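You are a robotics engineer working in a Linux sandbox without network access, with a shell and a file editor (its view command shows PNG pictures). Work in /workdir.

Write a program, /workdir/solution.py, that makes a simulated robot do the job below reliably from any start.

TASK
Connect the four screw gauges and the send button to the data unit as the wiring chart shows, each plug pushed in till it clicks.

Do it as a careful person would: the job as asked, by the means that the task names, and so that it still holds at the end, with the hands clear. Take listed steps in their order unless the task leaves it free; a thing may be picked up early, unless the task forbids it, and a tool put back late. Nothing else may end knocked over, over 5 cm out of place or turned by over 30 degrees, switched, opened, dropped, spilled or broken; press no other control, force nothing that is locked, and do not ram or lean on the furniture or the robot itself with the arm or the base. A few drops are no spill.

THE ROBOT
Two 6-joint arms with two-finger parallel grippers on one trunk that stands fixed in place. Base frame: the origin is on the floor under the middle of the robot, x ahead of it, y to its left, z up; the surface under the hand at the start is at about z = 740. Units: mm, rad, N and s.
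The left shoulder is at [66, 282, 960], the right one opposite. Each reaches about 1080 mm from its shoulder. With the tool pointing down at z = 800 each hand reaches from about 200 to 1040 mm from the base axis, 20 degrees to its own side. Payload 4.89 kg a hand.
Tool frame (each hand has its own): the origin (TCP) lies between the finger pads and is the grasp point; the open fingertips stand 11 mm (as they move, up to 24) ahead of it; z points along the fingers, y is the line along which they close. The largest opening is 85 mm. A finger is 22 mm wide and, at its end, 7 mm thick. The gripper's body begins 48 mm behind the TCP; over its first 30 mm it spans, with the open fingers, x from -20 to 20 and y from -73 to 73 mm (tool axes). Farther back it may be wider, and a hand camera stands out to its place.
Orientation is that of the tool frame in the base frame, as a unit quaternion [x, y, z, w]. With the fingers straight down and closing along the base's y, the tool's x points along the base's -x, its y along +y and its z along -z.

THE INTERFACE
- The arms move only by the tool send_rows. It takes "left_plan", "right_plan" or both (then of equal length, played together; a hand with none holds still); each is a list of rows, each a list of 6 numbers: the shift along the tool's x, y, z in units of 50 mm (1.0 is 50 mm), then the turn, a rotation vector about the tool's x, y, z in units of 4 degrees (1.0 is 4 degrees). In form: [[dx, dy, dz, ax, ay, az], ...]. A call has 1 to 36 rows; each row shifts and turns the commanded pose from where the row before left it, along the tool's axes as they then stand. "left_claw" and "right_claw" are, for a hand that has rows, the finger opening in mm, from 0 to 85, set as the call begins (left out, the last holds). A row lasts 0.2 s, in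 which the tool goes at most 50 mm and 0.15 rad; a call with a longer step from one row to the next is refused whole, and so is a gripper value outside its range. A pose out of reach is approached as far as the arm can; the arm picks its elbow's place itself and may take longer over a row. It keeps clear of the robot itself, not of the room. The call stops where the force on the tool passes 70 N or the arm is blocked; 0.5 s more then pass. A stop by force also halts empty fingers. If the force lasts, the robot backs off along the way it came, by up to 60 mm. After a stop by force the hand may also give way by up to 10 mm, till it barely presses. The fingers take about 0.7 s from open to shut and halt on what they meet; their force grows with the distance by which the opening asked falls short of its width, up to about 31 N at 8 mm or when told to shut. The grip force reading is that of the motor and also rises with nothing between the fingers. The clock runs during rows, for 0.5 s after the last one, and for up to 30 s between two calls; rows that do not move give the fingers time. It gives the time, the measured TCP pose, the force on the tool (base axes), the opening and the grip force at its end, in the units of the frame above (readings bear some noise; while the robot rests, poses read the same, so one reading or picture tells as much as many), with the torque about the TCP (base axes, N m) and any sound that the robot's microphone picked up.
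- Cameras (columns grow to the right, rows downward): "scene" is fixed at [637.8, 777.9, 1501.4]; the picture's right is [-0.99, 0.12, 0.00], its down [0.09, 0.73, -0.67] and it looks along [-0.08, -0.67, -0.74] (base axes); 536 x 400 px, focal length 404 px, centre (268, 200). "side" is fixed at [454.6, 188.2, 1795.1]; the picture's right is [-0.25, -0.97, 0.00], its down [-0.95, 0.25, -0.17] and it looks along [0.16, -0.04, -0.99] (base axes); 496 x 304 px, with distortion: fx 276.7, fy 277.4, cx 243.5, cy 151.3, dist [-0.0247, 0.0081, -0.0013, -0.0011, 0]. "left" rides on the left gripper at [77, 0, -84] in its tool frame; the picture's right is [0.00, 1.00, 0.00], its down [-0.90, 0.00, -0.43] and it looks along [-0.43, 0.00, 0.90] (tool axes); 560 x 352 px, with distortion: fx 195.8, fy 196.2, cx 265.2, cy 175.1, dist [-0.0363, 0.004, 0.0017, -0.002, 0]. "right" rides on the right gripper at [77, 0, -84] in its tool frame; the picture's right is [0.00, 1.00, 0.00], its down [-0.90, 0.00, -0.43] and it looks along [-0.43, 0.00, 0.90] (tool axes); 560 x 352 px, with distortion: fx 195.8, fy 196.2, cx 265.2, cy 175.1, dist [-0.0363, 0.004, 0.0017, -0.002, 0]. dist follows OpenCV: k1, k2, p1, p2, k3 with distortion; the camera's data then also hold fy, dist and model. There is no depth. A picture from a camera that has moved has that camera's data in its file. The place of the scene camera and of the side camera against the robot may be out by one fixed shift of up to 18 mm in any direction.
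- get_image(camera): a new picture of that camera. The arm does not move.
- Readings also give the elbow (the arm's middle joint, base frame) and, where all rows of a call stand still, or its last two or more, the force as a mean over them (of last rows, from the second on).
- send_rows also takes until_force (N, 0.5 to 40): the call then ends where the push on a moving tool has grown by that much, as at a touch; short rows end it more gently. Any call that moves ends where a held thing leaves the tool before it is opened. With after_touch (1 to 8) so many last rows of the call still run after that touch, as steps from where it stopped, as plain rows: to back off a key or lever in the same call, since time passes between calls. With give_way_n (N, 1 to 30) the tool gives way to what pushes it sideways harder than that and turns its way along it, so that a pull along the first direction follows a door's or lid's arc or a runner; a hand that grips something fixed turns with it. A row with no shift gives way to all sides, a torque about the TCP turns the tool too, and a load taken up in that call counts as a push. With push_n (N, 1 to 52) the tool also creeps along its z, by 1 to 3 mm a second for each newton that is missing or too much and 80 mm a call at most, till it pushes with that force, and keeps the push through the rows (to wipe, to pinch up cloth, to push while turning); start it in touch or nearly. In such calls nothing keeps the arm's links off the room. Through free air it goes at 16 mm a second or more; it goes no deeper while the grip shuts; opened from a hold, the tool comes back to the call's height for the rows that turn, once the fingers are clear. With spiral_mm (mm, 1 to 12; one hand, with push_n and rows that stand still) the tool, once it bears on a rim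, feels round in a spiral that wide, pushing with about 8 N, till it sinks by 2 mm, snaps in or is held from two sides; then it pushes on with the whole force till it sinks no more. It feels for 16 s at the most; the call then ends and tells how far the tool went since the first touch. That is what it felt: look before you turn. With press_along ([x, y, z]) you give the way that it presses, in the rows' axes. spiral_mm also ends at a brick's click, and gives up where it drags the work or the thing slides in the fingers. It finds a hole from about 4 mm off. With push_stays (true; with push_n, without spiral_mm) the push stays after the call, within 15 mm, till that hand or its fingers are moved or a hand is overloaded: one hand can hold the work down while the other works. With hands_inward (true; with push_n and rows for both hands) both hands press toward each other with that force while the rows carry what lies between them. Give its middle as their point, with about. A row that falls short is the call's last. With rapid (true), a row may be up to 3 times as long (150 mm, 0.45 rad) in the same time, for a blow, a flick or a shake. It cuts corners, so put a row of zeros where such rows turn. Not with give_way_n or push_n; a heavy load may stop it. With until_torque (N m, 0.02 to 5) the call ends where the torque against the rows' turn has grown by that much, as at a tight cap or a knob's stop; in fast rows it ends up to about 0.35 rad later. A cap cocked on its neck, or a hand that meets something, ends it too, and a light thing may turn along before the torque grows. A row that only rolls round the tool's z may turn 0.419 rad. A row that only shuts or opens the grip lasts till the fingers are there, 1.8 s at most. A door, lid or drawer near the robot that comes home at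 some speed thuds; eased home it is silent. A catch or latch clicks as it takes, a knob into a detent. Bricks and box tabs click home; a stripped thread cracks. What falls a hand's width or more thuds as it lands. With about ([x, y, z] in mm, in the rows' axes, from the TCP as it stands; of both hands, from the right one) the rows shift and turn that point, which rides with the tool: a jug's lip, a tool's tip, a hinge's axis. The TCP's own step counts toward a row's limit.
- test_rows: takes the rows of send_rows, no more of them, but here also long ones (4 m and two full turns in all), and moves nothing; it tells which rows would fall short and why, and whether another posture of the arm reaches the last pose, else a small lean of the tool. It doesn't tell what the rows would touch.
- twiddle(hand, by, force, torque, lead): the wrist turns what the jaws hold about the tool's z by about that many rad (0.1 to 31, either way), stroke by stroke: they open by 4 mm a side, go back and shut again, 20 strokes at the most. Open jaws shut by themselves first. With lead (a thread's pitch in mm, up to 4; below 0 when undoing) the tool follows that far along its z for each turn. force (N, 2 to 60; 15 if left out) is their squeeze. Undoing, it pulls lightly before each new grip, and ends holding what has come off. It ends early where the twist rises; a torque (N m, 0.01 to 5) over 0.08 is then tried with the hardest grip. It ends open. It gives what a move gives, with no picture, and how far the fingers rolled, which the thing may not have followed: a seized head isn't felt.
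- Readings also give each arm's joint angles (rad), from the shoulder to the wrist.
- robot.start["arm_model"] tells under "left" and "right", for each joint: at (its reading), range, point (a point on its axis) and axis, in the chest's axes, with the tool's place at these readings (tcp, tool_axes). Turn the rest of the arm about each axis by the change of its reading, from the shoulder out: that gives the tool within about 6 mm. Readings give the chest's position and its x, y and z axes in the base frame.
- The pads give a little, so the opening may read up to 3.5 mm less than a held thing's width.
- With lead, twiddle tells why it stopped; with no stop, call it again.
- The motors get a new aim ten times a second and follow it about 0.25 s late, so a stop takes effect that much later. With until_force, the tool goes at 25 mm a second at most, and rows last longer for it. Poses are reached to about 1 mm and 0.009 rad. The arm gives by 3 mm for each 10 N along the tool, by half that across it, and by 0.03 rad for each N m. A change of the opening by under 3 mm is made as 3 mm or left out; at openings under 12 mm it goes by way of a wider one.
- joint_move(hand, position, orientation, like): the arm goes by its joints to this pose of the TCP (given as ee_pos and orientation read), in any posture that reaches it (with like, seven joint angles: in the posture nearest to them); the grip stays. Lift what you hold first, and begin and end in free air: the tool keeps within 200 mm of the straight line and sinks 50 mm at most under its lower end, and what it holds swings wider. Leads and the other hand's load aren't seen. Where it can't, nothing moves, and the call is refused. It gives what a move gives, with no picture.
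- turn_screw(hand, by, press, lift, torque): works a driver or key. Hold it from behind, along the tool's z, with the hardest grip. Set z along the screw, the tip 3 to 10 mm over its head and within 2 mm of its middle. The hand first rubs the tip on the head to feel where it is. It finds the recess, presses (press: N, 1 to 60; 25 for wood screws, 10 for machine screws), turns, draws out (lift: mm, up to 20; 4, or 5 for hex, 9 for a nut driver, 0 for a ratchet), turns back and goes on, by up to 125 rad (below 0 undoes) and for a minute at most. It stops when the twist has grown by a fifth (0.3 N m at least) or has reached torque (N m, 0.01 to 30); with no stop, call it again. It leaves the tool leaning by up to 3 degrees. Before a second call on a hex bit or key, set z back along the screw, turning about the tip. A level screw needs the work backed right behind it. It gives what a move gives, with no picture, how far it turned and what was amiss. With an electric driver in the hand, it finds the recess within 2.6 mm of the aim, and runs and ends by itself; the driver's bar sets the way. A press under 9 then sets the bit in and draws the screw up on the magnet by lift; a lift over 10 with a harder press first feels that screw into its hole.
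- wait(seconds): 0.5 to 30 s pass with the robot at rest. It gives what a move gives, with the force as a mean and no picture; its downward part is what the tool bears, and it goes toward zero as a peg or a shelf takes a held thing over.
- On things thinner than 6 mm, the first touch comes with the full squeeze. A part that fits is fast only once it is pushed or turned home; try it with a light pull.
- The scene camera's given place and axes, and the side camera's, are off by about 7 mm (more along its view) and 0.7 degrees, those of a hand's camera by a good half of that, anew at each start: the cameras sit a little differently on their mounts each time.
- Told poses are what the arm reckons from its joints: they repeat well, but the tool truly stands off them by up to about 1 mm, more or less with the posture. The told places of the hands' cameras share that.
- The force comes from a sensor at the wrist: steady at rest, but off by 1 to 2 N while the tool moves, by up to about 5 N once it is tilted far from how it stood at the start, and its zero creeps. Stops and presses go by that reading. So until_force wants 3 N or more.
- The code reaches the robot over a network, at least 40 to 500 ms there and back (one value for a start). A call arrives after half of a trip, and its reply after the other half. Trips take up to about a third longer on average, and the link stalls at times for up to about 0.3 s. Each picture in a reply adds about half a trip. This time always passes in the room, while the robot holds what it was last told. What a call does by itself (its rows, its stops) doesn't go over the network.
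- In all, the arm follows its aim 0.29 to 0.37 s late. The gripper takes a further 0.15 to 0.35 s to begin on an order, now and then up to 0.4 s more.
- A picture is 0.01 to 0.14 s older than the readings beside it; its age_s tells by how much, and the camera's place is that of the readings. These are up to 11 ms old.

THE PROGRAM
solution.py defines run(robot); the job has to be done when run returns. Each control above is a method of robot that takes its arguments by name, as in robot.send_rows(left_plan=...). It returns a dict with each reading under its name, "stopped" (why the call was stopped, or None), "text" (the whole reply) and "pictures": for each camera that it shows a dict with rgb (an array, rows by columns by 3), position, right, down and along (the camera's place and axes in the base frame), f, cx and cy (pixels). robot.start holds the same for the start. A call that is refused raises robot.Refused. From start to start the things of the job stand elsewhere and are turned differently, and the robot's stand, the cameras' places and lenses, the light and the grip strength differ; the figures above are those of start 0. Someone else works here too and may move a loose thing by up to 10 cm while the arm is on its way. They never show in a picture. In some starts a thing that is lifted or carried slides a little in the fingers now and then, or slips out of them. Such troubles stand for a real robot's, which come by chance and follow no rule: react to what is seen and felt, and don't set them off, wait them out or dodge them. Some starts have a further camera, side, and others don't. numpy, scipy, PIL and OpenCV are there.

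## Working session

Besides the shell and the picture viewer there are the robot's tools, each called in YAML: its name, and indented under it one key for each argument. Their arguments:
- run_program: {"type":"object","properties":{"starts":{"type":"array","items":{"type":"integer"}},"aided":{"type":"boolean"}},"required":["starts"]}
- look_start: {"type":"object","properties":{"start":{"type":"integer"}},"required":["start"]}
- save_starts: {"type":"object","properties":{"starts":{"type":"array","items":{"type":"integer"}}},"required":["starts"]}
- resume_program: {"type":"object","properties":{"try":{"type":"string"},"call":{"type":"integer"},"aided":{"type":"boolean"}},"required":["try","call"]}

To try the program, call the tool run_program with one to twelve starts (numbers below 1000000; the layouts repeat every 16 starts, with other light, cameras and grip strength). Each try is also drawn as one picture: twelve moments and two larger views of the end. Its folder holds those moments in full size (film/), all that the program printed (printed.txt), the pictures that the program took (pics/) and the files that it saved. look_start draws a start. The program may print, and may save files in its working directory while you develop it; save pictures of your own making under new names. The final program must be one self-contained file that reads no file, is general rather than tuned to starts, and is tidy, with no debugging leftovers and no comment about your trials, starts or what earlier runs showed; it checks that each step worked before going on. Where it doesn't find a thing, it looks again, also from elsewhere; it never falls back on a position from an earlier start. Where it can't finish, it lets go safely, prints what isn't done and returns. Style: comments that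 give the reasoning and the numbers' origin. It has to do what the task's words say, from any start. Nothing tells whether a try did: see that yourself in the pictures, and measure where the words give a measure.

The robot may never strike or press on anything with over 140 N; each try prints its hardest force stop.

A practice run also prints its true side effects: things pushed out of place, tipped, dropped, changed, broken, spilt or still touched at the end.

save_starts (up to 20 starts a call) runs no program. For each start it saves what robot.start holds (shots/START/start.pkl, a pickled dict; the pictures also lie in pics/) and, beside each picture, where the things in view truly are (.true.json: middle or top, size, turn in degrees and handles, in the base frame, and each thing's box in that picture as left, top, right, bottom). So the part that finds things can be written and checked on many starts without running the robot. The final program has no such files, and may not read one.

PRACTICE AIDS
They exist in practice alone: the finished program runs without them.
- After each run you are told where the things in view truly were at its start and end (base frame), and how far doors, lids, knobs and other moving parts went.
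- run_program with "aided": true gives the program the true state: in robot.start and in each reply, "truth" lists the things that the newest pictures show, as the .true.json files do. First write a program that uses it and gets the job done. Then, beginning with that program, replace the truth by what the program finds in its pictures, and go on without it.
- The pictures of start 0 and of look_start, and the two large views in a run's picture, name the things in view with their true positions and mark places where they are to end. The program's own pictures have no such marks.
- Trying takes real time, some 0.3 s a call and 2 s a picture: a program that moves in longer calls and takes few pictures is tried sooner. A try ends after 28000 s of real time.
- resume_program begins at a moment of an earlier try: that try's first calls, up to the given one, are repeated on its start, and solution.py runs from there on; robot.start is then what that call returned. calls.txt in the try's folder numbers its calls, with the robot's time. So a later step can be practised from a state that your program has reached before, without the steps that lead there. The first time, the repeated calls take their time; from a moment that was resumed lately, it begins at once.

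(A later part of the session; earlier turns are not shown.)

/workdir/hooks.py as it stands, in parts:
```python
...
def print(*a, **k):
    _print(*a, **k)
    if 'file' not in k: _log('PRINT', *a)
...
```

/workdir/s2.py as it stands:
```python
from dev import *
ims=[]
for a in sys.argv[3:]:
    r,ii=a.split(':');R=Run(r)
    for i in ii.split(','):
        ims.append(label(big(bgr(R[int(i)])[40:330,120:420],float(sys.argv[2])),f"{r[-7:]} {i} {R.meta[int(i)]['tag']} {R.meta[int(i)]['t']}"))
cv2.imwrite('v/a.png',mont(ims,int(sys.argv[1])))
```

run_program:
  starts: [161,163,164,168,170,171,173,174,169,160,165,167]
  aided: false

```text
start 161: the program ran to its end; ended at 401 s after 204 calls; force stops 0; side effects: none; picture: runs/030_start161/film.png
truly, at the start (base frame, mm): red lead middle [568.0, 21.0, 743.0]; red plug middle [605.0, 272.0, 748.0], turned -95.0 degrees; red plug middle [532.0, -230.0, 748.0], turned -74.0 degrees; blue lead middle [690.0, 127.0, 743.0]; blue plug middle [686.0, 390.0, 748.0], turned -78.0 degrees; blue plug middle [693.0, -136.0, 748.0], turned -87.0 degrees; yellow lead middle [531.0, 185.0, 743.0]; yellow plug middle [518.0, 378.0, 748.0], turned 124.0 degrees; yellow plug middle [530.0, -9.0, 748.0], turned 31.0 degrees; white lead middle [687.0, 114.0, 744.0]; white plug middle [720.0, 312.0, 748.0], turned -21.0 degrees; white plug middle [645.0, -84.0, 748.0], turned -143.0 degrees; black lead middle [652.0, -280.0, 743.0]; black plug middle [615.0, -186.0, 748.0], turned 89.0 degrees
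truly, at the end (base frame, mm): red lead middle [664.0, 184.0, 766.0]; red plug middle [744.0, 380.0, 785.0], turned 2.0 degrees; red plug middle [744.0, -11.0, 785.0], turned 82.0 degrees; blue lead middle [667.0, 105.0, 758.0]; blue plug middle [744.0, 310.0, 785.0], turned 173.0 degrees; blue plug middle [744.0, -99.0, 785.0], turned 86.0 degrees; yellow lead middle [653.0, 133.0, 767.0]; yellow plug middle [744.0, 240.0, 785.0], turned -151.0 degrees; yellow plug middle [744.0, 33.0, 785.0], turned -45.0 degrees; white lead middle [652.0, 54.0, 761.0]; white plug middle [744.0, 170.0, 785.0], turned 162.0 degrees; white plug middle [744.0, -55.0, 785.0], turned 42.0 degrees; black lead middle [670.0, -206.0, 761.0]; black plug middle [746.0, -143.0, 785.0], turned -128.0 degrees; wiring chart middle [1036.0, -198.0, 908.0], turned -98.0 degrees
All plugs clicked and are seen to sit in their sockets.
t 401.0 pics 59 pushes 18 shifts 1 tries [1, 1, 1, 1, 1, 1, 1, 1, 1] cpu 41

start 163: the program ran to its end; ended at 358 s after 190 calls; force stops 0; side effects: none; picture: runs/030_start163/film.png
truly, at the start (base frame, mm): red lead middle [596.0, 111.0, 743.0]; red plug middle [608.0, 365.0, 748.0], turned 104.0 degrees; red plug middle [587.0, -142.0, 748.0], turned 70.0 degrees; blue lead middle [689.0, 246.0, 743.0]; blue plug middle [705.0, 509.0, 748.0], turned -75.0 degrees; blue plug middle [674.0, -17.0, 748.0], turned -85.0 degrees; yellow lead middle [555.0, 137.0, 743.0]; yellow plug middle [561.0, 331.0, 748.0], turned 116.0 degrees; yellow plug middle [548.0, -56.0, 748.0], turned 75.0 degrees; white lead middle [611.0, 161.0, 744.0]; white plug middle [650.0, 359.0, 748.0], turned 38.0 degrees; white plug middle [520.0,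 -17.0, 748.0], turned -131.0 degrees; black lead middle [655.0, -165.0, 743.0]; black plug middle [640.0, -61.0, 748.0], turned 86.0 degrees
truly, at the end (base frame, mm): red lead middle [664.0, 284.0, 767.0]; red plug middle [744.0, 480.0, 785.0], turned -108.0 degrees; red plug middle [744.0, 89.0, 785.0], turned 101.0 degrees; blue lead middle [666.0, 205.0, 759.0]; blue plug middle [744.0, 410.0, 785.0], turned -172.0 degrees; blue plug middle [744.0, 1.0, 785.0], turned 111.0 degrees; yellow lead middle [653.0, 233.0, 767.0]; yellow plug middle [744.0, 340.0, 785.0], turned -163.0 degrees; yellow plug middle [744.0, 133.0, 785.0], turned 75.0 degrees; white lead middle [652.0, 153.0, 761.0]; white plug middle [744.0, 270.0, 785.0], turned -129.0 degrees; white plug middle [744.0, 45.0, 785.0], turned 56.0 degrees; black lead middle [671.0, -106.0, 757.0]; black plug middle [746.0, -43.0, 785.0], turned -4.0 degrees; wiring chart middle [1053.0, 8.0, 908.0], turned -99.0 degrees
All plugs clicked and are seen to sit in their sockets.
t 357.8 pics 56 pushes 18 shifts None tries [1, 1, 1, 1, 1, 1, 1, 1, 1] cpu 26

start 164: the program ran to its end; ended at 366 s after 193 calls; force stops 0; side effects: none; picture: runs/030_start164/film.png
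truly, at the start (base frame, mm): red lead middle [651.0, 26.0, 743.0]; red plug middle [655.0, 280.0, 748.0], turned -92.0 degrees; red plug middle [647.0, -228.0, 748.0], turned -81.0 degrees; blue lead middle [750.0, 49.0, 743.0]; blue plug middle [749.0, 313.0, 748.0], turned -71.0 degrees; blue plug middle [751.0, -215.0, 748.0], turned -81.0 degrees; yellow lead middle [576.0, 2.0, 743.0]; yellow plug middle [593.0, 195.0, 748.0], turned -113.0 degrees; yellow plug middle [560.0, -191.0, 748.0], turned -42.0 degrees; white lead middle [705.0, 102.0, 743.0]; white plug middle [705.0, 305.0, 748.0], turned -79.0 degrees; white plug middle [706.0, -102.0, 748.0], turned -82.0 degrees; black lead middle [710.0, -317.0, 743.0]; black plug middle [706.0, -215.0, 748.0], turned 78.0 degrees
truly, at the end (base frame, mm): red lead middle [714.0, 134.0, 767.0]; red plug middle [794.0, 330.0, 785.0], turned -30.0 degrees; red plug middle [794.0, -61.0, 785.0], turned -9.0 degrees; blue lead middle [716.0, 55.0, 758.0]; blue plug middle [794.0, 260.0, 785.0], turned 135.0 degrees; blue plug middle [793.0, -149.0, 785.0], turned 96.0 degrees; yellow lead middle [703.0, 83.0, 767.0]; yellow plug middle [794.0, 190.0, 785.0], turned -164.0 degrees; yellow plug middle [794.0, -17.0, 785.0], turned 45.0 degrees; white lead middle [702.0, 3.0, 761.0]; white plug middle [794.0, 120.0, 785.0], turned -132.0 degrees; white plug middle [794.0, -105.0, 785.0], turned -20.0 degrees; black lead middle [721.0, -256.0, 757.0]; black plug middle [796.0, -193.0, 785.0], turned -114.0 degrees; wiring chart middle [1090.0, -168.0, 908.0], turned -78.0 degrees
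All plugs clicked and are seen to sit in their sockets.
t 365.4 pics 56 pushes 18 shifts None tries [1, 1, 1, 1, 1, 1, 1, 1, 1] cpu 26

start 168: the program ran to its end; ended at 621 s after 256 calls; force stops 0; side effects: none; picture: runs/030_start168/film.png
truly, at the start (base frame, mm): red lead middle [669.0, 270.0, 743.0]; red plug middle [636.0, 521.0, 748.0], turned -83.0 degrees; red plug middle [703.0, 18.0, 748.0], turned -77.0 degrees; blue lead middle [747.0, 161.0, 743.0]; blue plug middle [795.0, 419.0, 748.0], turned -86.0 degrees; blue plug middle [697.0, -96.0, 748.0], turned -91.0 degrees; yellow lead middle [696.0, 345.0, 743.0]; yellow plug middle [744.0, 533.0, 748.0], turned -115.0 degrees; yellow plug middle [654.0, 156.0, 748.0], turned -105.0 degrees; white lead middle [734.0, 251.0, 744.0]; white plug middle [757.0, 451.0, 748.0], turned -68.0 degrees; white plug middle [757.0, 51.0, 748.0], turned -80.0 degrees; black lead middle [761.0, -178.0, 743.0]; black plug middle [749.0, -82.0, 748.0], turned 72.0 degrees
truly, at the end (base frame, mm): red lead middle [763.0, 281.0, 765.0]; red plug middle [843.0, 479.0, 785.0], turned -92.0 degrees; red plug middle [844.0, 89.0, 785.0], turned 133.0 degrees; blue lead middle [761.0, 205.0, 766.0]; blue plug middle [843.0, 409.0, 785.0], turned -122.0 degrees; blue plug middle [844.0, 1.0, 785.0], turned 105.0 degrees; yellow lead middle [755.0, 240.0, 767.0]; yellow plug middle [843.0, 340.0, 785.0], turned -104.0 degrees; yellow plug middle [843.0, 133.0, 786.0], turned -89.0 degrees; white lead middle [753.0, 154.0, 759.0]; white plug middle [844.0, 270.0, 784.0], turned -64.0 degrees; white plug middle [844.0, 45.0, 785.0], turned 177.0 degrees; black lead middle [770.0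, -105.0, 760.0]; black plug middle [846.0, -43.0, 785.0], turned -118.0 degrees; wiring chart middle [1077.0, -147.0, 908.0], turned -92.0 degrees
Trying again, as the yellow plug did not click.
All plugs clicked and are seen to sit in their sockets.
t 619.5 pics 63 pushes 34 shifts 1 tries [1, 1, 1, 1, 2, 1, 1, 1, 1] cpu 28

start 170: the program ran to its end; ended at 391 s after 190 calls; force stops 0; side effects: none; picture: runs/030_start170/film.png
truly, at the start (base frame, mm): red lead middle [527.0, 65.0, 743.0]; red plug middle [520.0, 319.0, 748.0], turned -82.0 degrees; red plug middle [536.0, -188.0, 748.0], turned -69.0 degrees; blue lead middle [681.0, 146.0, 743.0]; blue plug middle [669.0, 409.0, 748.0], turned -69.0 degrees; blue plug middle [693.0, -118.0, 748.0], turned -79.0 degrees; yellow lead middle [555.0, 101.0, 743.0]; yellow plug middle [570.0, 294.0, 748.0], turned 92.0 degrees; yellow plug middle [542.0, -93.0, 748.0], turned 63.0 degrees; white lead middle [612.0, 14.0, 743.0]; white plug middle [633.0, 216.0, 748.0], turned -85.0 degrees; white plug middle [591.0, -189.0, 748.0], turned -88.0 degrees; black lead middle [659.0, -327.0, 743.0]; black plug middle [635.0, -230.0, 748.0], turned 85.0 degrees
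truly, at the end (base frame, mm): red lead middle [663.0, 133.0, 768.0]; red plug middle [744.0, 330.0, 785.0], turned 137.0 degrees; red plug middle [744.0, -61.0, 785.0], turned 156.0 degrees; blue lead middle [667.0, 55.0, 758.0]; blue plug middle [744.0, 260.0, 785.0], turned 122.0 degrees; blue plug middle [744.0, -149.0, 785.0], turned 97.0 degrees; yellow lead middle [654.0, 84.0, 763.0]; yellow plug middle [744.0, 190.0, 785.0], turned 102.0 degrees; yellow plug middle [743.0, -17.0, 784.0], turned 167.0 degrees; white lead middle [652.0, 4.0, 761.0]; white plug middle [744.0, 120.0, 785.0], turned 106.0 degrees; white plug middle [744.0, -105.0, 785.0], turned 24.0 degrees; black lead middle [671.0, -256.0, 759.0]; black plug middle [746.0, -193.0, 785.0], turned -154.0 degrees; wiring chart middle [1006.0, -154.0, 908.0], turned -89.0 degrees
All plugs clicked and are seen to sit in their sockets.
t 390.5 pics 56 pushes 18 shifts None tries [1, 1, 1, 1, 1, 1, 1, 1, 1] cpu 25

start 171: the program ran to its end; ended at 375 s after 189 calls; force stops 0; side effects: none; picture: runs/030_start171/film.png
truly, at the start (base frame, mm): red lead middle [590.0, 192.0, 743.0]; red plug middle [593.0, 445.0, 748.0], turned -90.0 degrees; red plug middle [583.0, -62.0, 748.0], turned -80.0 degrees; blue lead middle [689.0, 132.0, 743.0]; blue plug middle [688.0, 395.0, 748.0], turned -71.0 degrees; blue plug middle [690.0, -132.0, 748.0], turned -81.0 degrees; yellow lead middle [576.0, 56.0, 745.0]; yellow plug middle [541.0, 246.0, 748.0], turned 1.0 degrees; yellow plug middle [606.0, -135.0, 748.0], turned 152.0 degrees; white lead middle [593.0, 91.0, 744.0]; white plug middle [621.0, 289.0, 748.0], turned -154.0 degrees; white plug middle [545.0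, -105.0, 748.0], turned -117.0 degrees; black lead middle [657.0, -253.0, 743.0]; black plug middle [650.0, -146.0, 748.0], turned 83.0 degrees
truly, at the end (base frame, mm): red lead middle [665.0, 182.0, 762.0]; red plug middle [744.0, 380.0, 785.0], turned 61.0 degrees; red plug middle [743.0, -10.0, 785.0], turned -112.0 degrees; blue lead middle [666.0, 105.0, 758.0]; blue plug middle [744.0, 310.0, 785.0], turned -92.0 degrees; blue plug middle [744.0, -99.0, 785.0], turned 9.0 degrees; yellow lead middle [660.0, 122.0, 762.0]; yellow plug middle [744.0, 240.0, 785.0], turned 133.0 degrees; yellow plug middle [744.0, 33.0, 785.0], turned 41.0 degrees; white lead middle [663.0, 76.0, 761.0]; white plug middle [744.0, 170.0, 785.0], turned 50.0 degrees; white plug middle [744.0, -55.0, 785.0], turned 123.0 degrees; black lead middle [672.0, -207.0, 756.0]; black plug middle [746.0, -143.0, 785.0], turned -135.0 degrees; wiring chart middle [1011.0, -90.0, 908.0], turned -102.0 degrees
All plugs clicked and are seen to sit in their sockets.
t 374.7 pics 56 pushes 18 shifts None tries [1, 1, 1, 1, 1, 1, 1, 1, 1] cpu 25

start 173: the program ran to its end; ended at 494 s after 250 calls; force stops 0; side effects: none; picture: runs/030_start173/film.png
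truly, at the start (base frame, mm): red lead middle [755.0, 158.0, 745.0]; red plug middle [727.0, 409.0, 748.0], turned -100.0 degrees; red plug middle [810.0, -89.0, 748.0], turned -82.0 degrees; blue lead middle [731.0, -7.0, 743.0]; blue plug middle [781.0, 252.0, 748.0], turned -57.0 degrees; blue plug middle [687.0, -268.0, 748.0], turned 13.0 degrees; yellow lead middle [790.0, -22.0, 743.0]; yellow plug middle [804.0, 166.0, 748.0], turned -98.0 degrees; yellow plug middle [773.0, -210.0, 748.0], turned -96.0 degrees; white lead middle [718.0, 102.0, 744.0]; white plug middle [712.0, 306.0, 748.0], turned -79.0 degrees; white plug middle [726.0, -101.0, 748.0], turned -86.0 degrees; black lead middle [755.0, -332.0, 743.0]; black plug middle [723.0, -238.0, 748.0], turned 83.0 degrees
truly, at the end (base frame, mm): red lead middle [765.0, 134.0, 764.0]; red plug middle [844.0, 330.0, 785.0], turned -78.0 degrees; red plug middle [844.0, -61.0, 785.0], turned 110.0 degrees; blue lead middle [784.0, 48.0, 753.0]; blue plug middle [844.0, 259.0, 785.0], turned 19.0 degrees; blue plug middle [843.0, -150.0, 784.0], turned 127.0 degrees; yellow lead middle [760.0, 75.0, 762.0]; yellow plug middle [844.0, 190.0, 785.0], turned 31.0 degrees; yellow plug middle [844.0, -17.0, 785.0], turned -173.0 degrees; white lead middle [751.0, 4.0, 762.0]; white plug middle [843.0, 120.0, 784.0], turned 7.0 degrees; white plug middle [844.0, -105.0, 785.0], turned 94.0 degrees; black lead middle [770.0, -256.0, 761.0]; black plug middle [846.0, -193.0, 785.0], turned 120.0 degrees; wiring chart middle [1165.0, -178.0, 908.0], turned -93.0 degrees
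Trying again, as the cords over the white plug did not give way.
Trying again, as the fingers did not close on the white plug alone.
All plugs clicked and are seen to sit in their sockets.
t 494.0 pics 68 pushes 19 shifts 2 tries [1, 1, 1, 1, 1, 1, 3, 1, 1] cpu 48

start 174: the program ran to its end; ended at 442 s after 197 calls; force stops 0; side effects: none; picture: runs/030_start174/film.png
truly, at the start (base frame, mm): red lead middle [536.0, 80.0, 743.0]; red plug middle [512.0, 331.0, 748.0], turned -81.0 degrees; red plug middle [562.0, -173.0, 748.0], turned -78.0 degrees; blue lead middle [699.0, 206.0, 744.0]; blue plug middle [719.0, 468.0, 748.0], turned -110.0 degrees; blue plug middle [677.0, -55.0, 748.0], turned -54.0 degrees; yellow lead middle [535.0, 208.0, 744.0]; yellow plug middle [550.0, 401.0, 748.0], turned 177.0 degrees; yellow plug middle [518.0, 15.0, 748.0], turned 32.0 degrees; white lead middle [657.0, 248.0, 743.0]; white plug middle [621.0, 447.0, 748.0], turned -80.0 degrees; white plug middle [715.0, 55.0, 748.0], turned -59.0 degrees; black lead middle [657.0, -236.0, 743.0]; black plug middle [628.0, -145.0, 748.0], turned 66.0 degrees
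truly, at the end (base frame, mm): red lead middle [661.0, 230.0, 767.0]; red plug middle [744.0, 430.0, 785.0], turned -88.0 degrees; red plug middle [744.0, 39.0, 785.0], turned -159.0 degrees; blue lead middle [664.0, 154.0, 764.0]; blue plug middle [744.0, 360.0, 785.0], turned 179.0 degrees; blue plug middle [744.0, -49.0, 785.0], turned 118.0 degrees; yellow lead middle [658.0, 196.0, 765.0]; yellow plug middle [744.0, 290.0, 785.0], turned 117.0 degrees; yellow plug middle [744.0, 83.0, 785.0], turned -114.0 degrees; white lead middle [652.0, 106.0, 761.0]; white plug middle [744.0, 220.0, 785.0], turned 166.0 degrees; white plug middle [743.0, -5.0, 785.0], turned 56.0 degrees; black lead middle [670.0, -156.0, 762.0]; black plug middle [746.0, -93.0, 785.0], turned 162.0 degrees; wiring chart middle [986.0, -108.0, 908.0], turned -108.0 degrees
All plugs clicked and are seen to sit in their sockets.
t 441.1 pics 56 pushes 19 shifts None tries [1, 1, 1, 1, 1, 1, 1, 1, 1] cpu 32

start 169: the program ran to its end; ended at 456 s after 217 calls; force stops 0; side effects: none; picture: runs/030_start169/film.png
truly, at the start (base frame, mm): red lead middle [662.0, 90.0, 743.0]; red plug middle [683.0, 337.0, 748.0], turned -95.0 degrees; red plug middle [639.0, -155.0, 748.0], turned -97.0 degrees; blue lead middle [655.0, 183.0, 744.0]; blue plug middle [639.0, 446.0, 748.0], turned -70.0 degrees; blue plug middle [669.0, -80.0, 748.0], turned -88.0 degrees; yellow lead middle [519.0, 250.0, 744.0]; yellow plug middle [508.0, 443.0, 748.0], turned -86.0 degrees; yellow plug middle [546.0, 60.0, 748.0], turned -75.0 degrees; white lead middle [511.0, 102.0, 744.0]; white plug middle [473.0, 296.0, 748.0], turned -89.0 degrees; white plug middle [513.0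, -100.0, 748.0], turned -9.0 degrees; black lead middle [595.0, -226.0, 743.0]; black plug middle [552.0, -131.0, 748.0], turned 98.0 degrees
truly, at the end (base frame, mm): red lead middle [619.0, 233.0, 760.0]; red plug middle [694.0, 430.0, 785.0], turned 114.0 degrees; red plug middle [694.0, 39.0, 785.0], turned 124.0 degrees; blue lead middle [617.0, 155.0, 758.0]; blue plug middle [694.0, 360.0, 785.0], turned 138.0 degrees; blue plug middle [694.0, -49.0, 785.0], turned -109.0 degrees; yellow lead middle [603.0, 180.0, 769.0]; yellow plug middle [694.0, 290.0, 785.0], turned 173.0 degrees; yellow plug middle [694.0, 83.0, 785.0], turned 3.0 degrees; white lead middle [602.0, 104.0, 762.0]; white plug middle [694.0, 220.0, 785.0], turned -167.0 degrees; white plug middle [694.0, -5.0, 785.0], turned -161.0 degrees; black lead middle [620.0, -156.0, 760.0]; black plug middle [696.0, -93.0, 785.0], turned 110.0 degrees; wiring chart middle [963.0, -60.0, 908.0], turned -94.0 degrees
All plugs clicked and are seen to sit in their sockets.
t 455.3 pics 62 pushes 18 shifts 2 tries [1, 1, 1, 1, 1, 1, 1, 1, 1] cpu 60

start 160: the program ran to its end; ended at 424 s after 214 calls; force stops 0; side effects: none; picture: runs/030_start160/film.png
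truly, at the start (base frame, mm): red lead middle [544.0, 222.0, 743.0]; red plug middle [550.0, 476.0, 748.0], turned -92.0 degrees; red plug middle [539.0, -31.0, 748.0], turned -81.0 degrees; blue lead middle [632.0, 216.0, 743.0]; blue plug middle [631.0, 480.0, 748.0], turned -71.0 degrees; blue plug middle [633.0, -48.0, 748.0], turned -81.0 degrees; yellow lead middle [484.0, 170.0, 743.0]; yellow plug middle [494.0, 364.0, 748.0], turned -111.0 degrees; yellow plug middle [474.0, -23.0, 748.0], turned -40.0 degrees; white lead middle [667.0, 130.0, 743.0]; white plug middle [649.0, 333.0, 748.0], turned -74.0 degrees; white plug middle [684.0, -73.0, 748.0], turned -78.0 degrees; black lead middle [611.0, -237.0, 743.0]; black plug middle [586.0, -147.0, 748.0], turned 62.0 degrees; wiring chart middle [940.0, -89.0, 908.0], turned -105.0 degrees
truly, at the end (base frame, mm): red lead middle [614.0, 234.0, 767.0]; red plug middle [694.0, 430.0, 785.0], turned 82.0 degrees; red plug middle [694.0, 39.0, 785.0], turned -25.0 degrees; blue lead middle [617.0, 155.0, 758.0]; blue plug middle [694.0, 360.0, 785.0], turned -96.0 degrees; blue plug middle [694.0, -49.0, 785.0], turned -162.0 degrees; yellow lead middle [603.0, 183.0, 767.0]; yellow plug middle [694.0, 290.0, 785.0], turned 101.0 degrees; yellow plug middle [694.0, 83.0, 785.0], turned 176.0 degrees; white lead middle [602.0, 103.0, 761.0]; white plug middle [694.0, 220.0, 785.0], turned 83.0 degrees; white plug middle [694.0, -5.0, 785.0], turned -63.0 degrees; black lead middle [620.0, -155.0, 762.0]; black plug middle [696.0, -93.0, 785.0], turned -138.0 degrees; wiring chart middle [940.0, -89.0, 908.0], turned -105.0 degrees
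All plugs clicked and are seen to sit in their sockets.
t 423.1 pics 61 pushes 20 shifts 1 tries [1, 1, 1, 1, 1, 1, 2, 1, 1] cpu 37

start 165: the program ran to its end; ended at 703 s after 266 calls; force stops 0; side effects: none; picture: runs/030_start165/film.png
truly, at the start (base frame, mm): red lead middle [806.0, 182.0, 743.0]; red plug middle [751.0, 429.0, 748.0], turned -77.0 degrees; red plug middle [860.0, -66.0, 748.0], turned -72.0 degrees; blue lead middle [862.0, 119.0, 743.0]; blue plug middle [879.0, 381.0, 748.0], turned -82.0 degrees; blue plug middle [843.0, -143.0, 748.0], turned -95.0 degrees; yellow lead middle [673.0, 29.0, 743.0]; yellow plug middle [657.0, 222.0, 748.0], turned -103.0 degrees; yellow plug middle [688.0, -164.0, 748.0], turned -32.0 degrees; white lead middle [867.0, 37.0, 744.0]; white plug middle [854.0, 241.0, 748.0], turned -80.0 degrees; white plug middle [883.0, -166.0, 748.0], turned -88.0 degrees; black lead middle [814.0, -342.0, 743.0]; black plug middle [786.0, -255.0, 748.0], turned 52.0 degrees
truly, at the end (base frame, mm): red lead middle [815.0, 134.0, 764.0]; red plug middle [894.0, 330.0, 785.0], turned -83.0 degrees; red plug middle [894.0, -61.0, 785.0], turned 84.0 degrees; blue lead middle [811.0, 57.0, 763.0]; blue plug middle [894.0, 260.0, 785.0], turned 104.0 degrees; blue plug middle [894.0, -149.0, 785.0], turned -5.0 degrees; yellow lead middle [803.0, 83.0, 766.0]; yellow plug middle [894.0, 190.0, 785.0], turned 134.0 degrees; yellow plug middle [894.0, -17.0, 785.0], turned 44.0 degrees; white lead middle [802.0, 9.0, 758.0]; white plug middle [894.0, 120.0, 785.0], turned -89.0 degrees; white plug middle [893.0, -105.0, 784.0], turned 176.0 degrees; black lead middle [820.0, -255.0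, 762.0]; black plug middle [896.0, -193.0, 785.0], turned -96.0 degrees; wiring chart middle [1170.0, -96.0, 908.0], turned -107.0 degrees
Trying again, as the fingers did not close on the white plug alone.
All plugs clicked and are seen to sit in their sockets.
t 702.1 pics 68 pushes 24 shifts 3 tries [1, 1, 1, 2, 1, 1, 1, 1, 1] cpu 137

start 167: the program ran to its end; ended at 558 s after 235 calls; force stops 1, the hardest at 70 N; side effects: none; picture: runs/030_start167/film.png
truly, at the start (base frame, mm): red lead middle [477.0, 191.0, 743.0]; red plug middle [466.0, 444.0, 748.0], turned -88.0 degrees; red plug middle [488.0, -63.0, 748.0], turned -78.0 degrees; blue lead middle [645.0, 297.0, 744.0]; blue plug middle [593.0, 551.0, 748.0], turned -130.0 degrees; blue plug middle [681.0, 40.0, 748.0], turned -10.0 degrees; yellow lead middle [516.0, 270.0, 743.0]; yellow plug middle [507.0, 463.0, 748.0], turned -106.0 degrees; yellow plug middle [524.0, 76.0, 748.0], turned -34.0 degrees; white lead middle [639.0, 157.0, 744.0]; white plug middle [610.0, 357.0, 748.0], turned 2.0 degrees; white plug middle [678.0, -41.0, 748.0], turned -153.0 degrees; black lead middle [601.0, -162.0, 743.0]; black plug middle [580.0, -57.0, 748.0], turned 92.0 degrees
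truly, at the end (base frame, mm): red lead middle [613.0, 283.0, 770.0]; red plug middle [694.0, 480.0, 785.0], turned 154.0 degrees; red plug middle [694.0, 89.0, 785.0], turned 105.0 degrees; blue lead middle [629.0, 214.0, 768.0]; blue plug middle [694.0, 410.0, 785.0], turned 64.0 degrees; blue plug middle [694.0, 1.0, 785.0], turned -93.0 degrees; yellow lead middle [605.0, 234.0, 763.0]; yellow plug middle [694.0, 340.0, 785.0], turned 162.0 degrees; yellow plug middle [694.0, 133.0, 785.0], turned -112.0 degrees; white lead middle [615.0, 136.0, 766.0]; white plug middle [694.0, 270.0, 785.0], turned -88.0 degrees; white plug middle [694.0, 45.0, 785.0], turned 161.0 degrees; black lead middle [621.0, -107.0, 758.0]; black plug middle [696.0, -43.0, 785.0], turned -147.0 degrees; wiring chart middle [987.0, 65.0, 908.0], turned -86.0 degrees
Trying again, as the fingers did not close on the white plug alone.
All plugs clicked and are seen to sit in their sockets.
t 556.2 pics 65 pushes 18 shifts 2 tries [1, 1, 1, 2, 1, 1, 1, 1, 1] cpu 69
```

```bash
cd /workdir; grep -n -B14 -A10 "70 N\|force on the tool\|passed" runs/030_start167/log.txt | cut -c1-260 | head -80; cat runs/030_start167/printed.txt | head
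```

```text
33-  83.3      send right 3 {'right_claw': 25.0} [597.9   9.6 770.3] F [-0.9  0.7  1.6] w 24.7 g 0.1   
34-  85.1      send right 4 {} [573.4   5.  825.4] F [-0.5  0.6  1.7] w 24.7 g 0.0   
35-  88.5    look 21 left survey
36-  88.5    look 22 right survey
37-  88.5 SURVEY yellow(-204,420,93 q0.92) yellow(-185,30,-88 q0.92) red(-245,401,93 q0.90) red(-221,-110,-88 q0.90) blue(-102,-34,-85 q0.87) blue(-115,494,97 q0.88) white(-102,306,90 q0.84) white(-32,-89,-66 q0.83) black(-130,-103,90 q0.78) || 
38-  88.5    order 4.0 whiu:3.2 blug:0.0 blau:0.0 whig:0.0 bluu:0.0 yelu:0.0 yelg:0.0 redu:0.0 redg:0.0
39-  88.5 SHIFT white(-32,-89,-66 q0.83) (0, 21, 0, 0) to [-61.6 -88.7]
40- 106.8    look 23 right hover
41- 106.8    close white(-32,-88,-66 q0.90)  over 0
42- 108.9      send right 2 {} [662.7 -51.1 792.4] F [-0.3  1.   1.4] w 22.4 g 0.1   
43- 112.5      send right 13 {'until_force': 4} [670.4 -47.7 769. ] F [-0.4 -0.1  1.8] w 22.4 g 0.0   
44- 114.1      send right 3 {'right_claw': 18.5} [670.4 -47.7 769.1] F [-0.1  0.8  2.1] w 18.6 g 0.6   
45- 116.1      send right 3 {'right_claw': 14.5} [670.4 -47.3 769.8] F [-0.5  0.1  2.7] w 17.9 g 16.0   
46- 118.9      send right 9 {'until_force': 6.0} [641.  -48.7 788.9] F [0.  0.7 0.8] w 17.5 g 16.4   
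47: 121.7      send right 7 {'until_force': 4} [641.2 -48.1 771.2] F [-0.6  0.8  1.8] w 17.5 g 17.3  stopped in row 7 (right hand): the force on the tool changed by as much as was asked; the commanded pose now l 
48- 123.7      send right 3 {'right_claw': 25.0} [641.2 -48.1 771.2] F [-0.2  0.6  1.4] w 25.1 g 0.0   
49- 125.5      send right 4 {} [621.5 -56.9 827.4] F [-0.1  0.8  0.9] w 25.5 g 0.0   
50- 128.4    look 24 left survey
51- 128.4    look 25 right survey
52- 128.4 SURVEY yellow(-204,419,93 q0.92) yellow(-185,30,-88 q0.92) red(-221,-110,-88 q0.90) red(-245,401,93 q0.90) blue(-105,-33,-80 q0.87) blue(-116,494,98 q0.88) white(-102,308,90 q0.85) white(-60,-91,-66 q0.84) black(-130,-104,90 q0.79) || 
53- 128.4    order 0.8 whiu:0.0 blau:0.0 blug:0.0 whig:0.0 bluu:0.0 yelu:0.0 yelg:0.0 redu:0.0 redg:0.0
54- 128.4 CONNECT white(-60,-91,-66 q0.84) unit 2 (20, 0.0, -3.0, 0.0)
55- 135.5    look 26 right hover
56- 135.5    close white(-61,-90,-66 q0.85)  over 0
57- 137.6      send right 2 {} [641.3 -30.3 790.2] F [-0.3  0.   0.8] w 25.1 g 0.0   
--
106- 246.6      send right 10 {'push_n': 20.0} [679.3 -43.5 804.5] F [-16.1   1.4   2.3] w 16.0 g 30.2 HEARD snap  
107- 248.2      send right 3 {'push_n': 20.0} [679.4 -43.4 804.6] F [-22.4  -0.4   3.5] w 16.0 g 30.3   
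108- 250.6      send right 3 {'right_claw': 25.0} [679.4 -43.5 804.6] F [-0.4  0.3  1.4] w 24.7 g 0.1   
109- 252.6      send right 5 {} [665. -44. 860.] F [-0.4  0.4  0.8] w 24.7 g 0.3   
110- 254.6    look 36 left survey
111- 254.6    look 37 right survey
112- 254.6 SURVEY yellow(-204,420,93 q0.92) yellow(-186,30,-88 q0.92) red(-245,401,93 q0.90) red(-222,-110,-88 q0.90) blue(-134,-30,-88 q0.88) white(-103,309,82 q0.76 under blue) || blug:0.7/86 whiu:-0.6/79 blau:0.3/66
113- 254.6    order 1.8 whig:1.2 bluu:0.1 yelu:0.0 yelg:0.0 redu:0.0 redg:0.0
114- 254.6 CONNECT white(-103,309,82 q0.76 under blue) gauges 3 (20, 0.0, -3.0, 0.0)
115- 267.1    look 38 left hover
116- 267.1    close white(-102,309,81 q0.82 under blue)  over 674
117- 267.1    BRUSH [-15.  20.   0.]
118- 269.3      send left 2 {} [583.3 316.8 825.7] F [-0.3  0.3 -0.5] w 25.5 g 0.0   
119- 276.9      send left 33 {'until_force': 4} [607.8 341.4 772.5] F [-0.5 -0.5 -0.6] w 25.5 g 0.5   
120: 278.8      send left 3 {'until_force': 4} [607.1 343.2 767.5] F [-0.3  0.3  1.2] w 25.5 g 0.3  stopped in row 3 (left hand): the force on the tool changed by as much as was asked; the commanded pose now li 
121- 280.2      send left 2 {} [607.1 342.9 768.6] F [ 0.3  0.3 -0.9] w 25.5 g 0.8   
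122- 282.2      send left 3 {'left_claw': 19} [607.  342.9 768.9] F [-0.3  0.  -0.1] w 19.4 g 2.5   
123- 283.8      send left 3 {'left_claw': 16} [607.  342.9 768.9] F [-0.7  0.4  1.7] w 18.2 g 6.1   
124- 285.8      send left 3 {'left_claw': 25.0} [607.  342.8 768.2] F [-1.2  0.5  0.1] w 25.5 g 0.2   
125- 287.1      send left 2 {'until_force': 4} [607.6 341.9 771.8] F [-0.3  0.9 -1.6] w 25.1 g 0.1   
126- 289.1      send left 3 {'left_claw': 19} [607.4 342.  771.9] F [-0.6  1.1 -1. ] w 19.8 g 1.3   
127- 290.7      send left 3 {'left_claw': 16} [607.4 342.  771.8] F [-0.4  0.5 -1.5] w 17.1 g 3.7   
128: 292.1      send left 3 {'left_claw': 0} [607.5 342.1 772.5] F [-0.5  0.2 -1.2] w 20.9 g 0.0  stopped in row 1 (left hand): the force on the tool passed its limit at 70 N (the readings are from after the  
129- 294.1      send left 3 {'left_claw': 25.0} [607.3 342.3 772.5] F [-0.3  0.  -0.9] w 25.1 g 0.0   
130- 295.9      send left 3 {'left_claw': 31.1} [607.3 342.3 772.5] F [ 0.   0.2 -1. ] w 31.2 g 0.0   
131- 297.9      send left 5 {} [603.5 321.9 828.6] F [ 0.  -0.1 -1.3] w 31.2 g 0.1   
132- 297.9 PRINT Trying again, as the fingers did not close on the white plug alone.
133- 301.2    look 39 left survey
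134- 301.2    look 40 right survey
135- 301.2 SURVEY yellow(-204,420,93 q0.92) yellow(-185,30,-88 q0.92) red(-245,401,93 q0.90) red(-221,-110,-88 q0.90) blue(-135,-30,-88 q0.89) white(-102,312,83 q0.86) || blug:0.0/86 whig:-3.6/5! whiu:-0.1/81 blau:0.6/67
136- 301.2    order 1.2 whig:0.6 bluu:0.0 yelu:0.0 yelg:0.0 redu:0.0 redg:0.1
137- 301.2 CONNECT white(-102,312,83 q0.86) gauges 3 (20, 10, -3.0, 0.0)
138- 307.5    look 41 left hover
Trying again, as the fingers did not close on the white plug alone.
All plugs clicked and are seen to sit in their sockets.
t 556.2 pics 65 pushes 18 shifts 2 tries [1, 1, 1, 2, 1, 1, 1, 1, 1] cpu 69
```

```bash
cd /workdir && grep -n -B42 -A6 "did not click" runs/030_start168/log.txt | cut -c1-230
```

```text
195- 429.9      send right 3 {'right_claw': 25.0} [832.5  89.2 804.3] F [-0.4 -0.3  0. ] w 25.4 g 0.1   
196- 432.0      send right 5 {} [818.2  89.4 860.5] F [ 0.3  0.1 -0.7] w 25.4 g 0.0   
197- 434.3    look 50 left survey
198- 434.3    look 51 right survey
199- 434.3 SURVEY yellow(-142,31,-123 q0.91) || redg:-0.7/86 blug:0.1/83 yelg:0.5/83 whig:0.4/70 redu:0.4/88 whiu:-0.1/82 bluu:0.1/86 blau:-0.0/63
200- 434.3    order 0.3 yelu:0.3
201- 434.3 CONNECT yellow(-142,31,-123 q0.91) unit 0 (20, 0.0, -3.0, 0.0)
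202- 440.6    look 52 left hover
203- 440.6    close yellow(-144,27,-123 q0.88)  over 0
204- 442.7      send left 2 {} [725.6  88.4 790.5] F [1.3 1.4 0.4] w 25.7 g 0.1   
205- 446.8      send left 13 {'until_force': 4} [722.   81.9 769.7] F [2.2 1.4 1.8] w 25.7 g 0.6  stopped in row 13 (left hand): the force on the tool changed by as much as was asked; the commanded pose now l 
206- 448.2      send left 2 {} [721.6  82.3 770.7] F [1.9 1.2 0.8] w 25.7 g 0.3   
207- 450.1      send left 3 {'left_claw': 19} [721.9  82.1 770.9] F [2.2 1.  0.7] w 18.7 g 0.6   
208- 451.8      send left 3 {'left_claw': 16} [722.   82.6 770.4] F [2.2 1.1 0.9] w 16.0 g 0.3   
209- 453.8      send left 3 {'left_claw': 0} [721.6  82.8 770.6] F [ 1.3  1.6 -0.1] w 16.0 g 26.5   
210- 460.9      send left 30 {'until_force': 6.0} [792.6 133.5 836.3] F [-2.7 -1.3 -1. ] w 16.0 g 27.4   
211- 460.9    look 53 left held
212- 460.9    held 
213- 464.8      send left 11 {'until_force': 6.0} [816.1 134.5 808.1] F [-2.8 -1.1 -0.9] w 16.0 g 26.7   
214- 467.9      send left 10 {'push_n': 20.0} [829.  133.4 808.2] F [-20.7   0.    1.7] w 16.0 g 27.1   
215- 469.7      send left 4 {} [822.6 134.7 807.4] F [-1.8 -1.4 -0.6] w 16.0 g 26.4   
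216- 471.2      send left 2 {'until_force': 6.0} [816.2 133.3 807.7] F [-1.7 -1.5 -0.8] w 16.0 g 26.6   
217- 490.1      send left 3 {'push_n': 20.0, 'spiral_mm': 7} [831.7 132.  812.3] F [-9.7 10.4 -9.8] w 16.0 g 26.9   ['the left tool went since the first touch: [3.1, -1.4, 4.6]']
218- 492.1      send left 5 {'push_n': 20.0} [832.3 132.1 813.3] F [-18.3  12.8  -7.8] w 16.4 g 27.0   
219- 493.6      send left 2 {} [831.6 132.  812.6] F [-18.9  10.8  -4.6] w 16.4 g 27.3   
220- 495.5      send left 4 {'push_n': 20.0} [831.6 131.9 812.7] F [-19.   10.6  -4.5] w 16.4 g 27.6   
221- 497.0      send left 2 {} [836.1 131.9 817.3] F [-14.9  11.1  -4.2] w 16.4 g 26.6   
222- 498.9      send left 4 {'push_n': 20.0} [836.7 132.3 817.9] F [-17.7  10.7  -2.7] w 16.4 g 27.1   
223- 500.6      send left 3 {} [833.1 131.6 815.1] F [-16.9  10.2   4. ] w 16.4 g 26.9   
224- 502.4      send left 4 {'push_n': 20.0} [833.2 131.5 815.2] F [-20.2  11.2   3.7] w 16.4 g 27.3   
225- 504.3      send left 4 {} [841.7 132.3 821.4] F [-10.5  10.1  -2.8] w 16.4 g 26.6   
226- 506.2      send left 4 {'push_n': 20.0} [842.9 132.1 822.1] F [-17.5  10.9   0.5] w 16.4 g 27.0   
227- 508.1      send left 4 {} [835.9 131.8 817.5] F [-19.3  12.2  10. ] w 16.4 g 26.7   
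228- 509.9      send left 4 {'push_n': 20.0} [835.9 131.8 817.4] F [-19.   12.2  10.1] w 16.4 g 26.4   
229- 511.4      send left 2 {} [834.1 131.5 816. ] F [-23.3  12.6  12.1] w 16.4 g 26.6   
230- 513.3      send left 4 {'push_n': 20.0} [834.1 131.6 816. ] F [-20.6  11.4  11.5] w 16.4 g 26.3   
231- 515.5      send left 6 {} [813.1 127.2 810.1] F [-2.7 -1.6 -0.8] w 16.0 g 26.9   
232- 515.5 PUT DOWN
233- 518.0      send left 7 {'until_force': 6.0} [803.  151.5 813.4] F [-2.3 -1.7 -0.8] w 16.0 g 27.3   
234- 521.8      send left 14 {'until_force': 4} [803.3 151.2 777.5] F [-2.  -1.5  1.1] w 16.0 g 26.7  stopped in row 14 (left hand): the force on the tool changed by as much as was asked; the commanded pose now l 
235- 523.9      send left 3 {'left_claw': 25.0} [803.3 151.2 777.5] F [-2.1 -1.8  0. ] w 25.0 g 0.1   
236- 525.8      send left 4 {} [783.1 151.5 833.9] F [-2.2 -1.4 -1. ] w 25.0 g 0.1   
237: 525.8 PRINT Trying again, as the yellow plug did not click.
238- 528.7    look 54 left survey
239- 528.7    look 55 right survey
240- 528.7 SURVEY yellow(-20,91,29 q0.91) || redg:-0.6/85 blug:0.3/83 yelg:0.6/88 whig:-0.1/78 yelu:18.9/24! redu:0.5/88 whiu:0.2/83 bluu:0.3/86 blau:0.3/64
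241- 528.7    order 3.3 yelu:3.3
242- 528.7 SHIFT yellow(-20,91,29 q0.91) (0, -27, -8, 0) to [-34.8 116.1]
243- 535.1    look 56 left hover
```

```bash
cd /workdir && cat > t_sq.py <<'EOF'
import glob,re
rows=[]
for f in sorted(glob.glob('runs/0[23][0-9]_*/log.txt')):
    if int(f[5:8])<21: continue
    L=open(f).read().split('\n')
    g='';n=0
    for i,l in enumerate(L):
        if 'CONNECT' in l or 'SHIFT' in l or 'PUSH AGAIN' in l: g=l[7:110];n=0
        m=re.search(r"_claw': 16}.* w ([\d.]+) g ([\d.]+)",l)
        if m:
            n+=1
            w=float(m[1]);nx=L[i+1]
            if "_claw': 0}" in nx and w>16.55:
                m2=re.search(r"F (\[.*?\]) w ([\d.]+) g ([\d.]+)(.*)",nx)
                rows.append((w,float(m[2]),n,float(m2[2]),'STOP' if 'stopped' in nx else '',f[5:-8],g))
for r in sorted(rows): print(*r)
EOF
python3 t_sq.py; python3 s2.py 3 2 030_start167:38,39 030_start168:52,53
```

```text
16.7 3.3 2 16.7  030_start174 CONNECT white(-43,59,-69 q0.86) unit 2 (20, 10, -3.0, 0.0)
16.7 3.4 1 16.0  026_start85 CONNECT white(-78,339,98 q0.86) gauges 3 (20, 0.0, -3.0, 0.0)
16.7 42.4 1 17.3 STOP 030_start161 SHIFT white(-38,369,91 q0.78) (0, -13, 0, 0) to [-97.5 368.6]
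16.8 0.5 1 16.1  028_start134 CONNECT blue(-116,409,80 q0.90) gauges 1 (20, 0.0, -3.0, 0.0)
16.8 0.7 1 16.0  026_start69 PUSH AGAIN blue plug into socket 2 from the left of the gauges 1.3601776220462383
16.8 0.9 1 16.0  028_start95 PUSH AGAIN black plug into socket 5 from the left of the unit -2.0119403822917556
16.8 1.2 1 15.9  028_start82 CONNECT red(-117,24,-117 q0.87) unit 1 (20, 0.0, -3.0, 0.0)
16.8 1.3 1 16.0  026_start79 PUSH AGAIN white plug into socket 3 from the left of the unit 2.2368241381422074
16.8 1.6 2 16.8  026_start68 CONNECT blue(-58,-111,-88 q0.82) unit 3 (20, 10, -3.0, 0.0)
16.8 2.4 1 16.8  028_start82 CONNECT blue(-64,364,91 q0.82) gauges 1 (20, -5, -3.0, 0.0)
16.8 6.8 2 16.1  026_start66 CONNECT red(-108,71,-111 q0.85) unit 1 (20, -10, -3.0, 0.0)
16.8 37.0 1 24.8 STOP 026_start69 SHIFT blue(-31,488,86 q0.87) (0, -13, 0, 0) to [-106.3  513. ]
16.9 0.2 2 16.9  026_start86 CONNECT red(-71,558,110 q0.89) gauges 0 (20, -10, -3.0, 0.0)
16.9 3.3 2 16.9  026_start86 SHIFT white(-110,-20,-85 q0.86) (20, -10, -3.0, 0.0) to [-170.     4.5]
17.1 3.7 2 20.9 STOP 030_start167 CONNECT white(-103,309,82 q0.76 under blue) gauges 3 (20, 0.0, -3.0, 0.0)
17.1 15.3 1 16.7 STOP 030_start167 CONNECT white(-102,312,83 q0.86) gauges 3 (20, 10, -3.0, 0.0)
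17.2 1.5 2 17.2  026_start69 SHIFT blue(-31,488,86 q0.87) (0, -13, 0, 0) to [-106.3  513. ]
17.2 2.0 1 16.8  030_start165 SHIFT blue(-97,-18,-89 q0.87) (-30, 10, 0, 0) to [-142.5  -17.8]
17.2 2.3 1 16.9  027_start86 CONNECT white(-138,288,54 q0.85) gauges 3 (20, 10, -3.0, 0.0)
17.2 2.7 1 16.0  028_start101 CONNECT red(-55,38,-79 q0.87) unit 1 (20, 5, -3.0, 0.0)
17.2 3.3 1 16.0  026_start70 SHIFT red(-138,41,-74 q0.90) (20, 0.0, -3.0, 0.0) to [-107.6   40.8]
17.2 3.3 1 16.1  028_start98 CONNECT red(-119,27,-119 q0.87) unit 1 (20, 0.0, -3.0, 0.0)
17.2 3.9 1 16.8  026_start70 SHIFT white(-120,-22,-82 q0.84) (-30, -10, 0, 0) to [-195.3  -72.1]
17.2 6.2 1 16.1  026_start86 CONNECT red(-167,173,156 q0.91) unit 1 (20, 0.0, -3.0, 0.0)
17.2 19.7 1 16.8 STOP 028_start101 SHIFT blue(-30,488,86 q0.88) (0, -13, 0, 0) to [-90.3 513.2]
17.2 42.6 1 16.8 STOP 028_start95 SHIFT blue(-45,-77,-90 q0.86) (0, 13, 0, 0) to [-89.7 -52.4]
17.5 7.2 1 16.1  028_start134 CONNECT red(-129,55,-88 q0.89) unit 1 (20, 0.0, -3.0, 0.0)
17.6 3.4 1 16.0  028_start118 CONNECT red(-132,56,-81 q0.88) unit 1 (20, 0.0, -3.0, 0.0)
17.6 4.8 1 16.1  026_start66 CONNECT red(-106,24,-119 q0.88) unit 1 (20, 0.0, -3.0, 0.0)
17.6 9.7 1 16.0  028_start102 CONNECT red(-131,55,-90 q0.87) unit 1 (20, 0.0, -3.0, 0.0)
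17.6 17.0 1 16.8  026_start79 SHIFT blue(-45,-78,-91 q0.87) (0, 13, 0, 0) to [-90.4 -53.2]
17.6 21.7 1 17.2  029_start66 CONNECT red(-77,88,-115 q0.87) unit 1 (20, 10, -3.0, 0.0)
17.7 6.3 1 16.3  026_start85 SHIFT blue(-29,488,86 q0.86) (0, -13, 0, 0) to [-89.3 488. ]
17.9 7.4 1 16.4  026_start86 PUSH AGAIN white plug into socket 4 from the left of the gauges 2.995254263357489
17.9 17.6 1 17.2  030_start165 SHIFT blue(-30,487,86 q0.86) (0, -13, 0, 0) to [-75.2 512. ]
```

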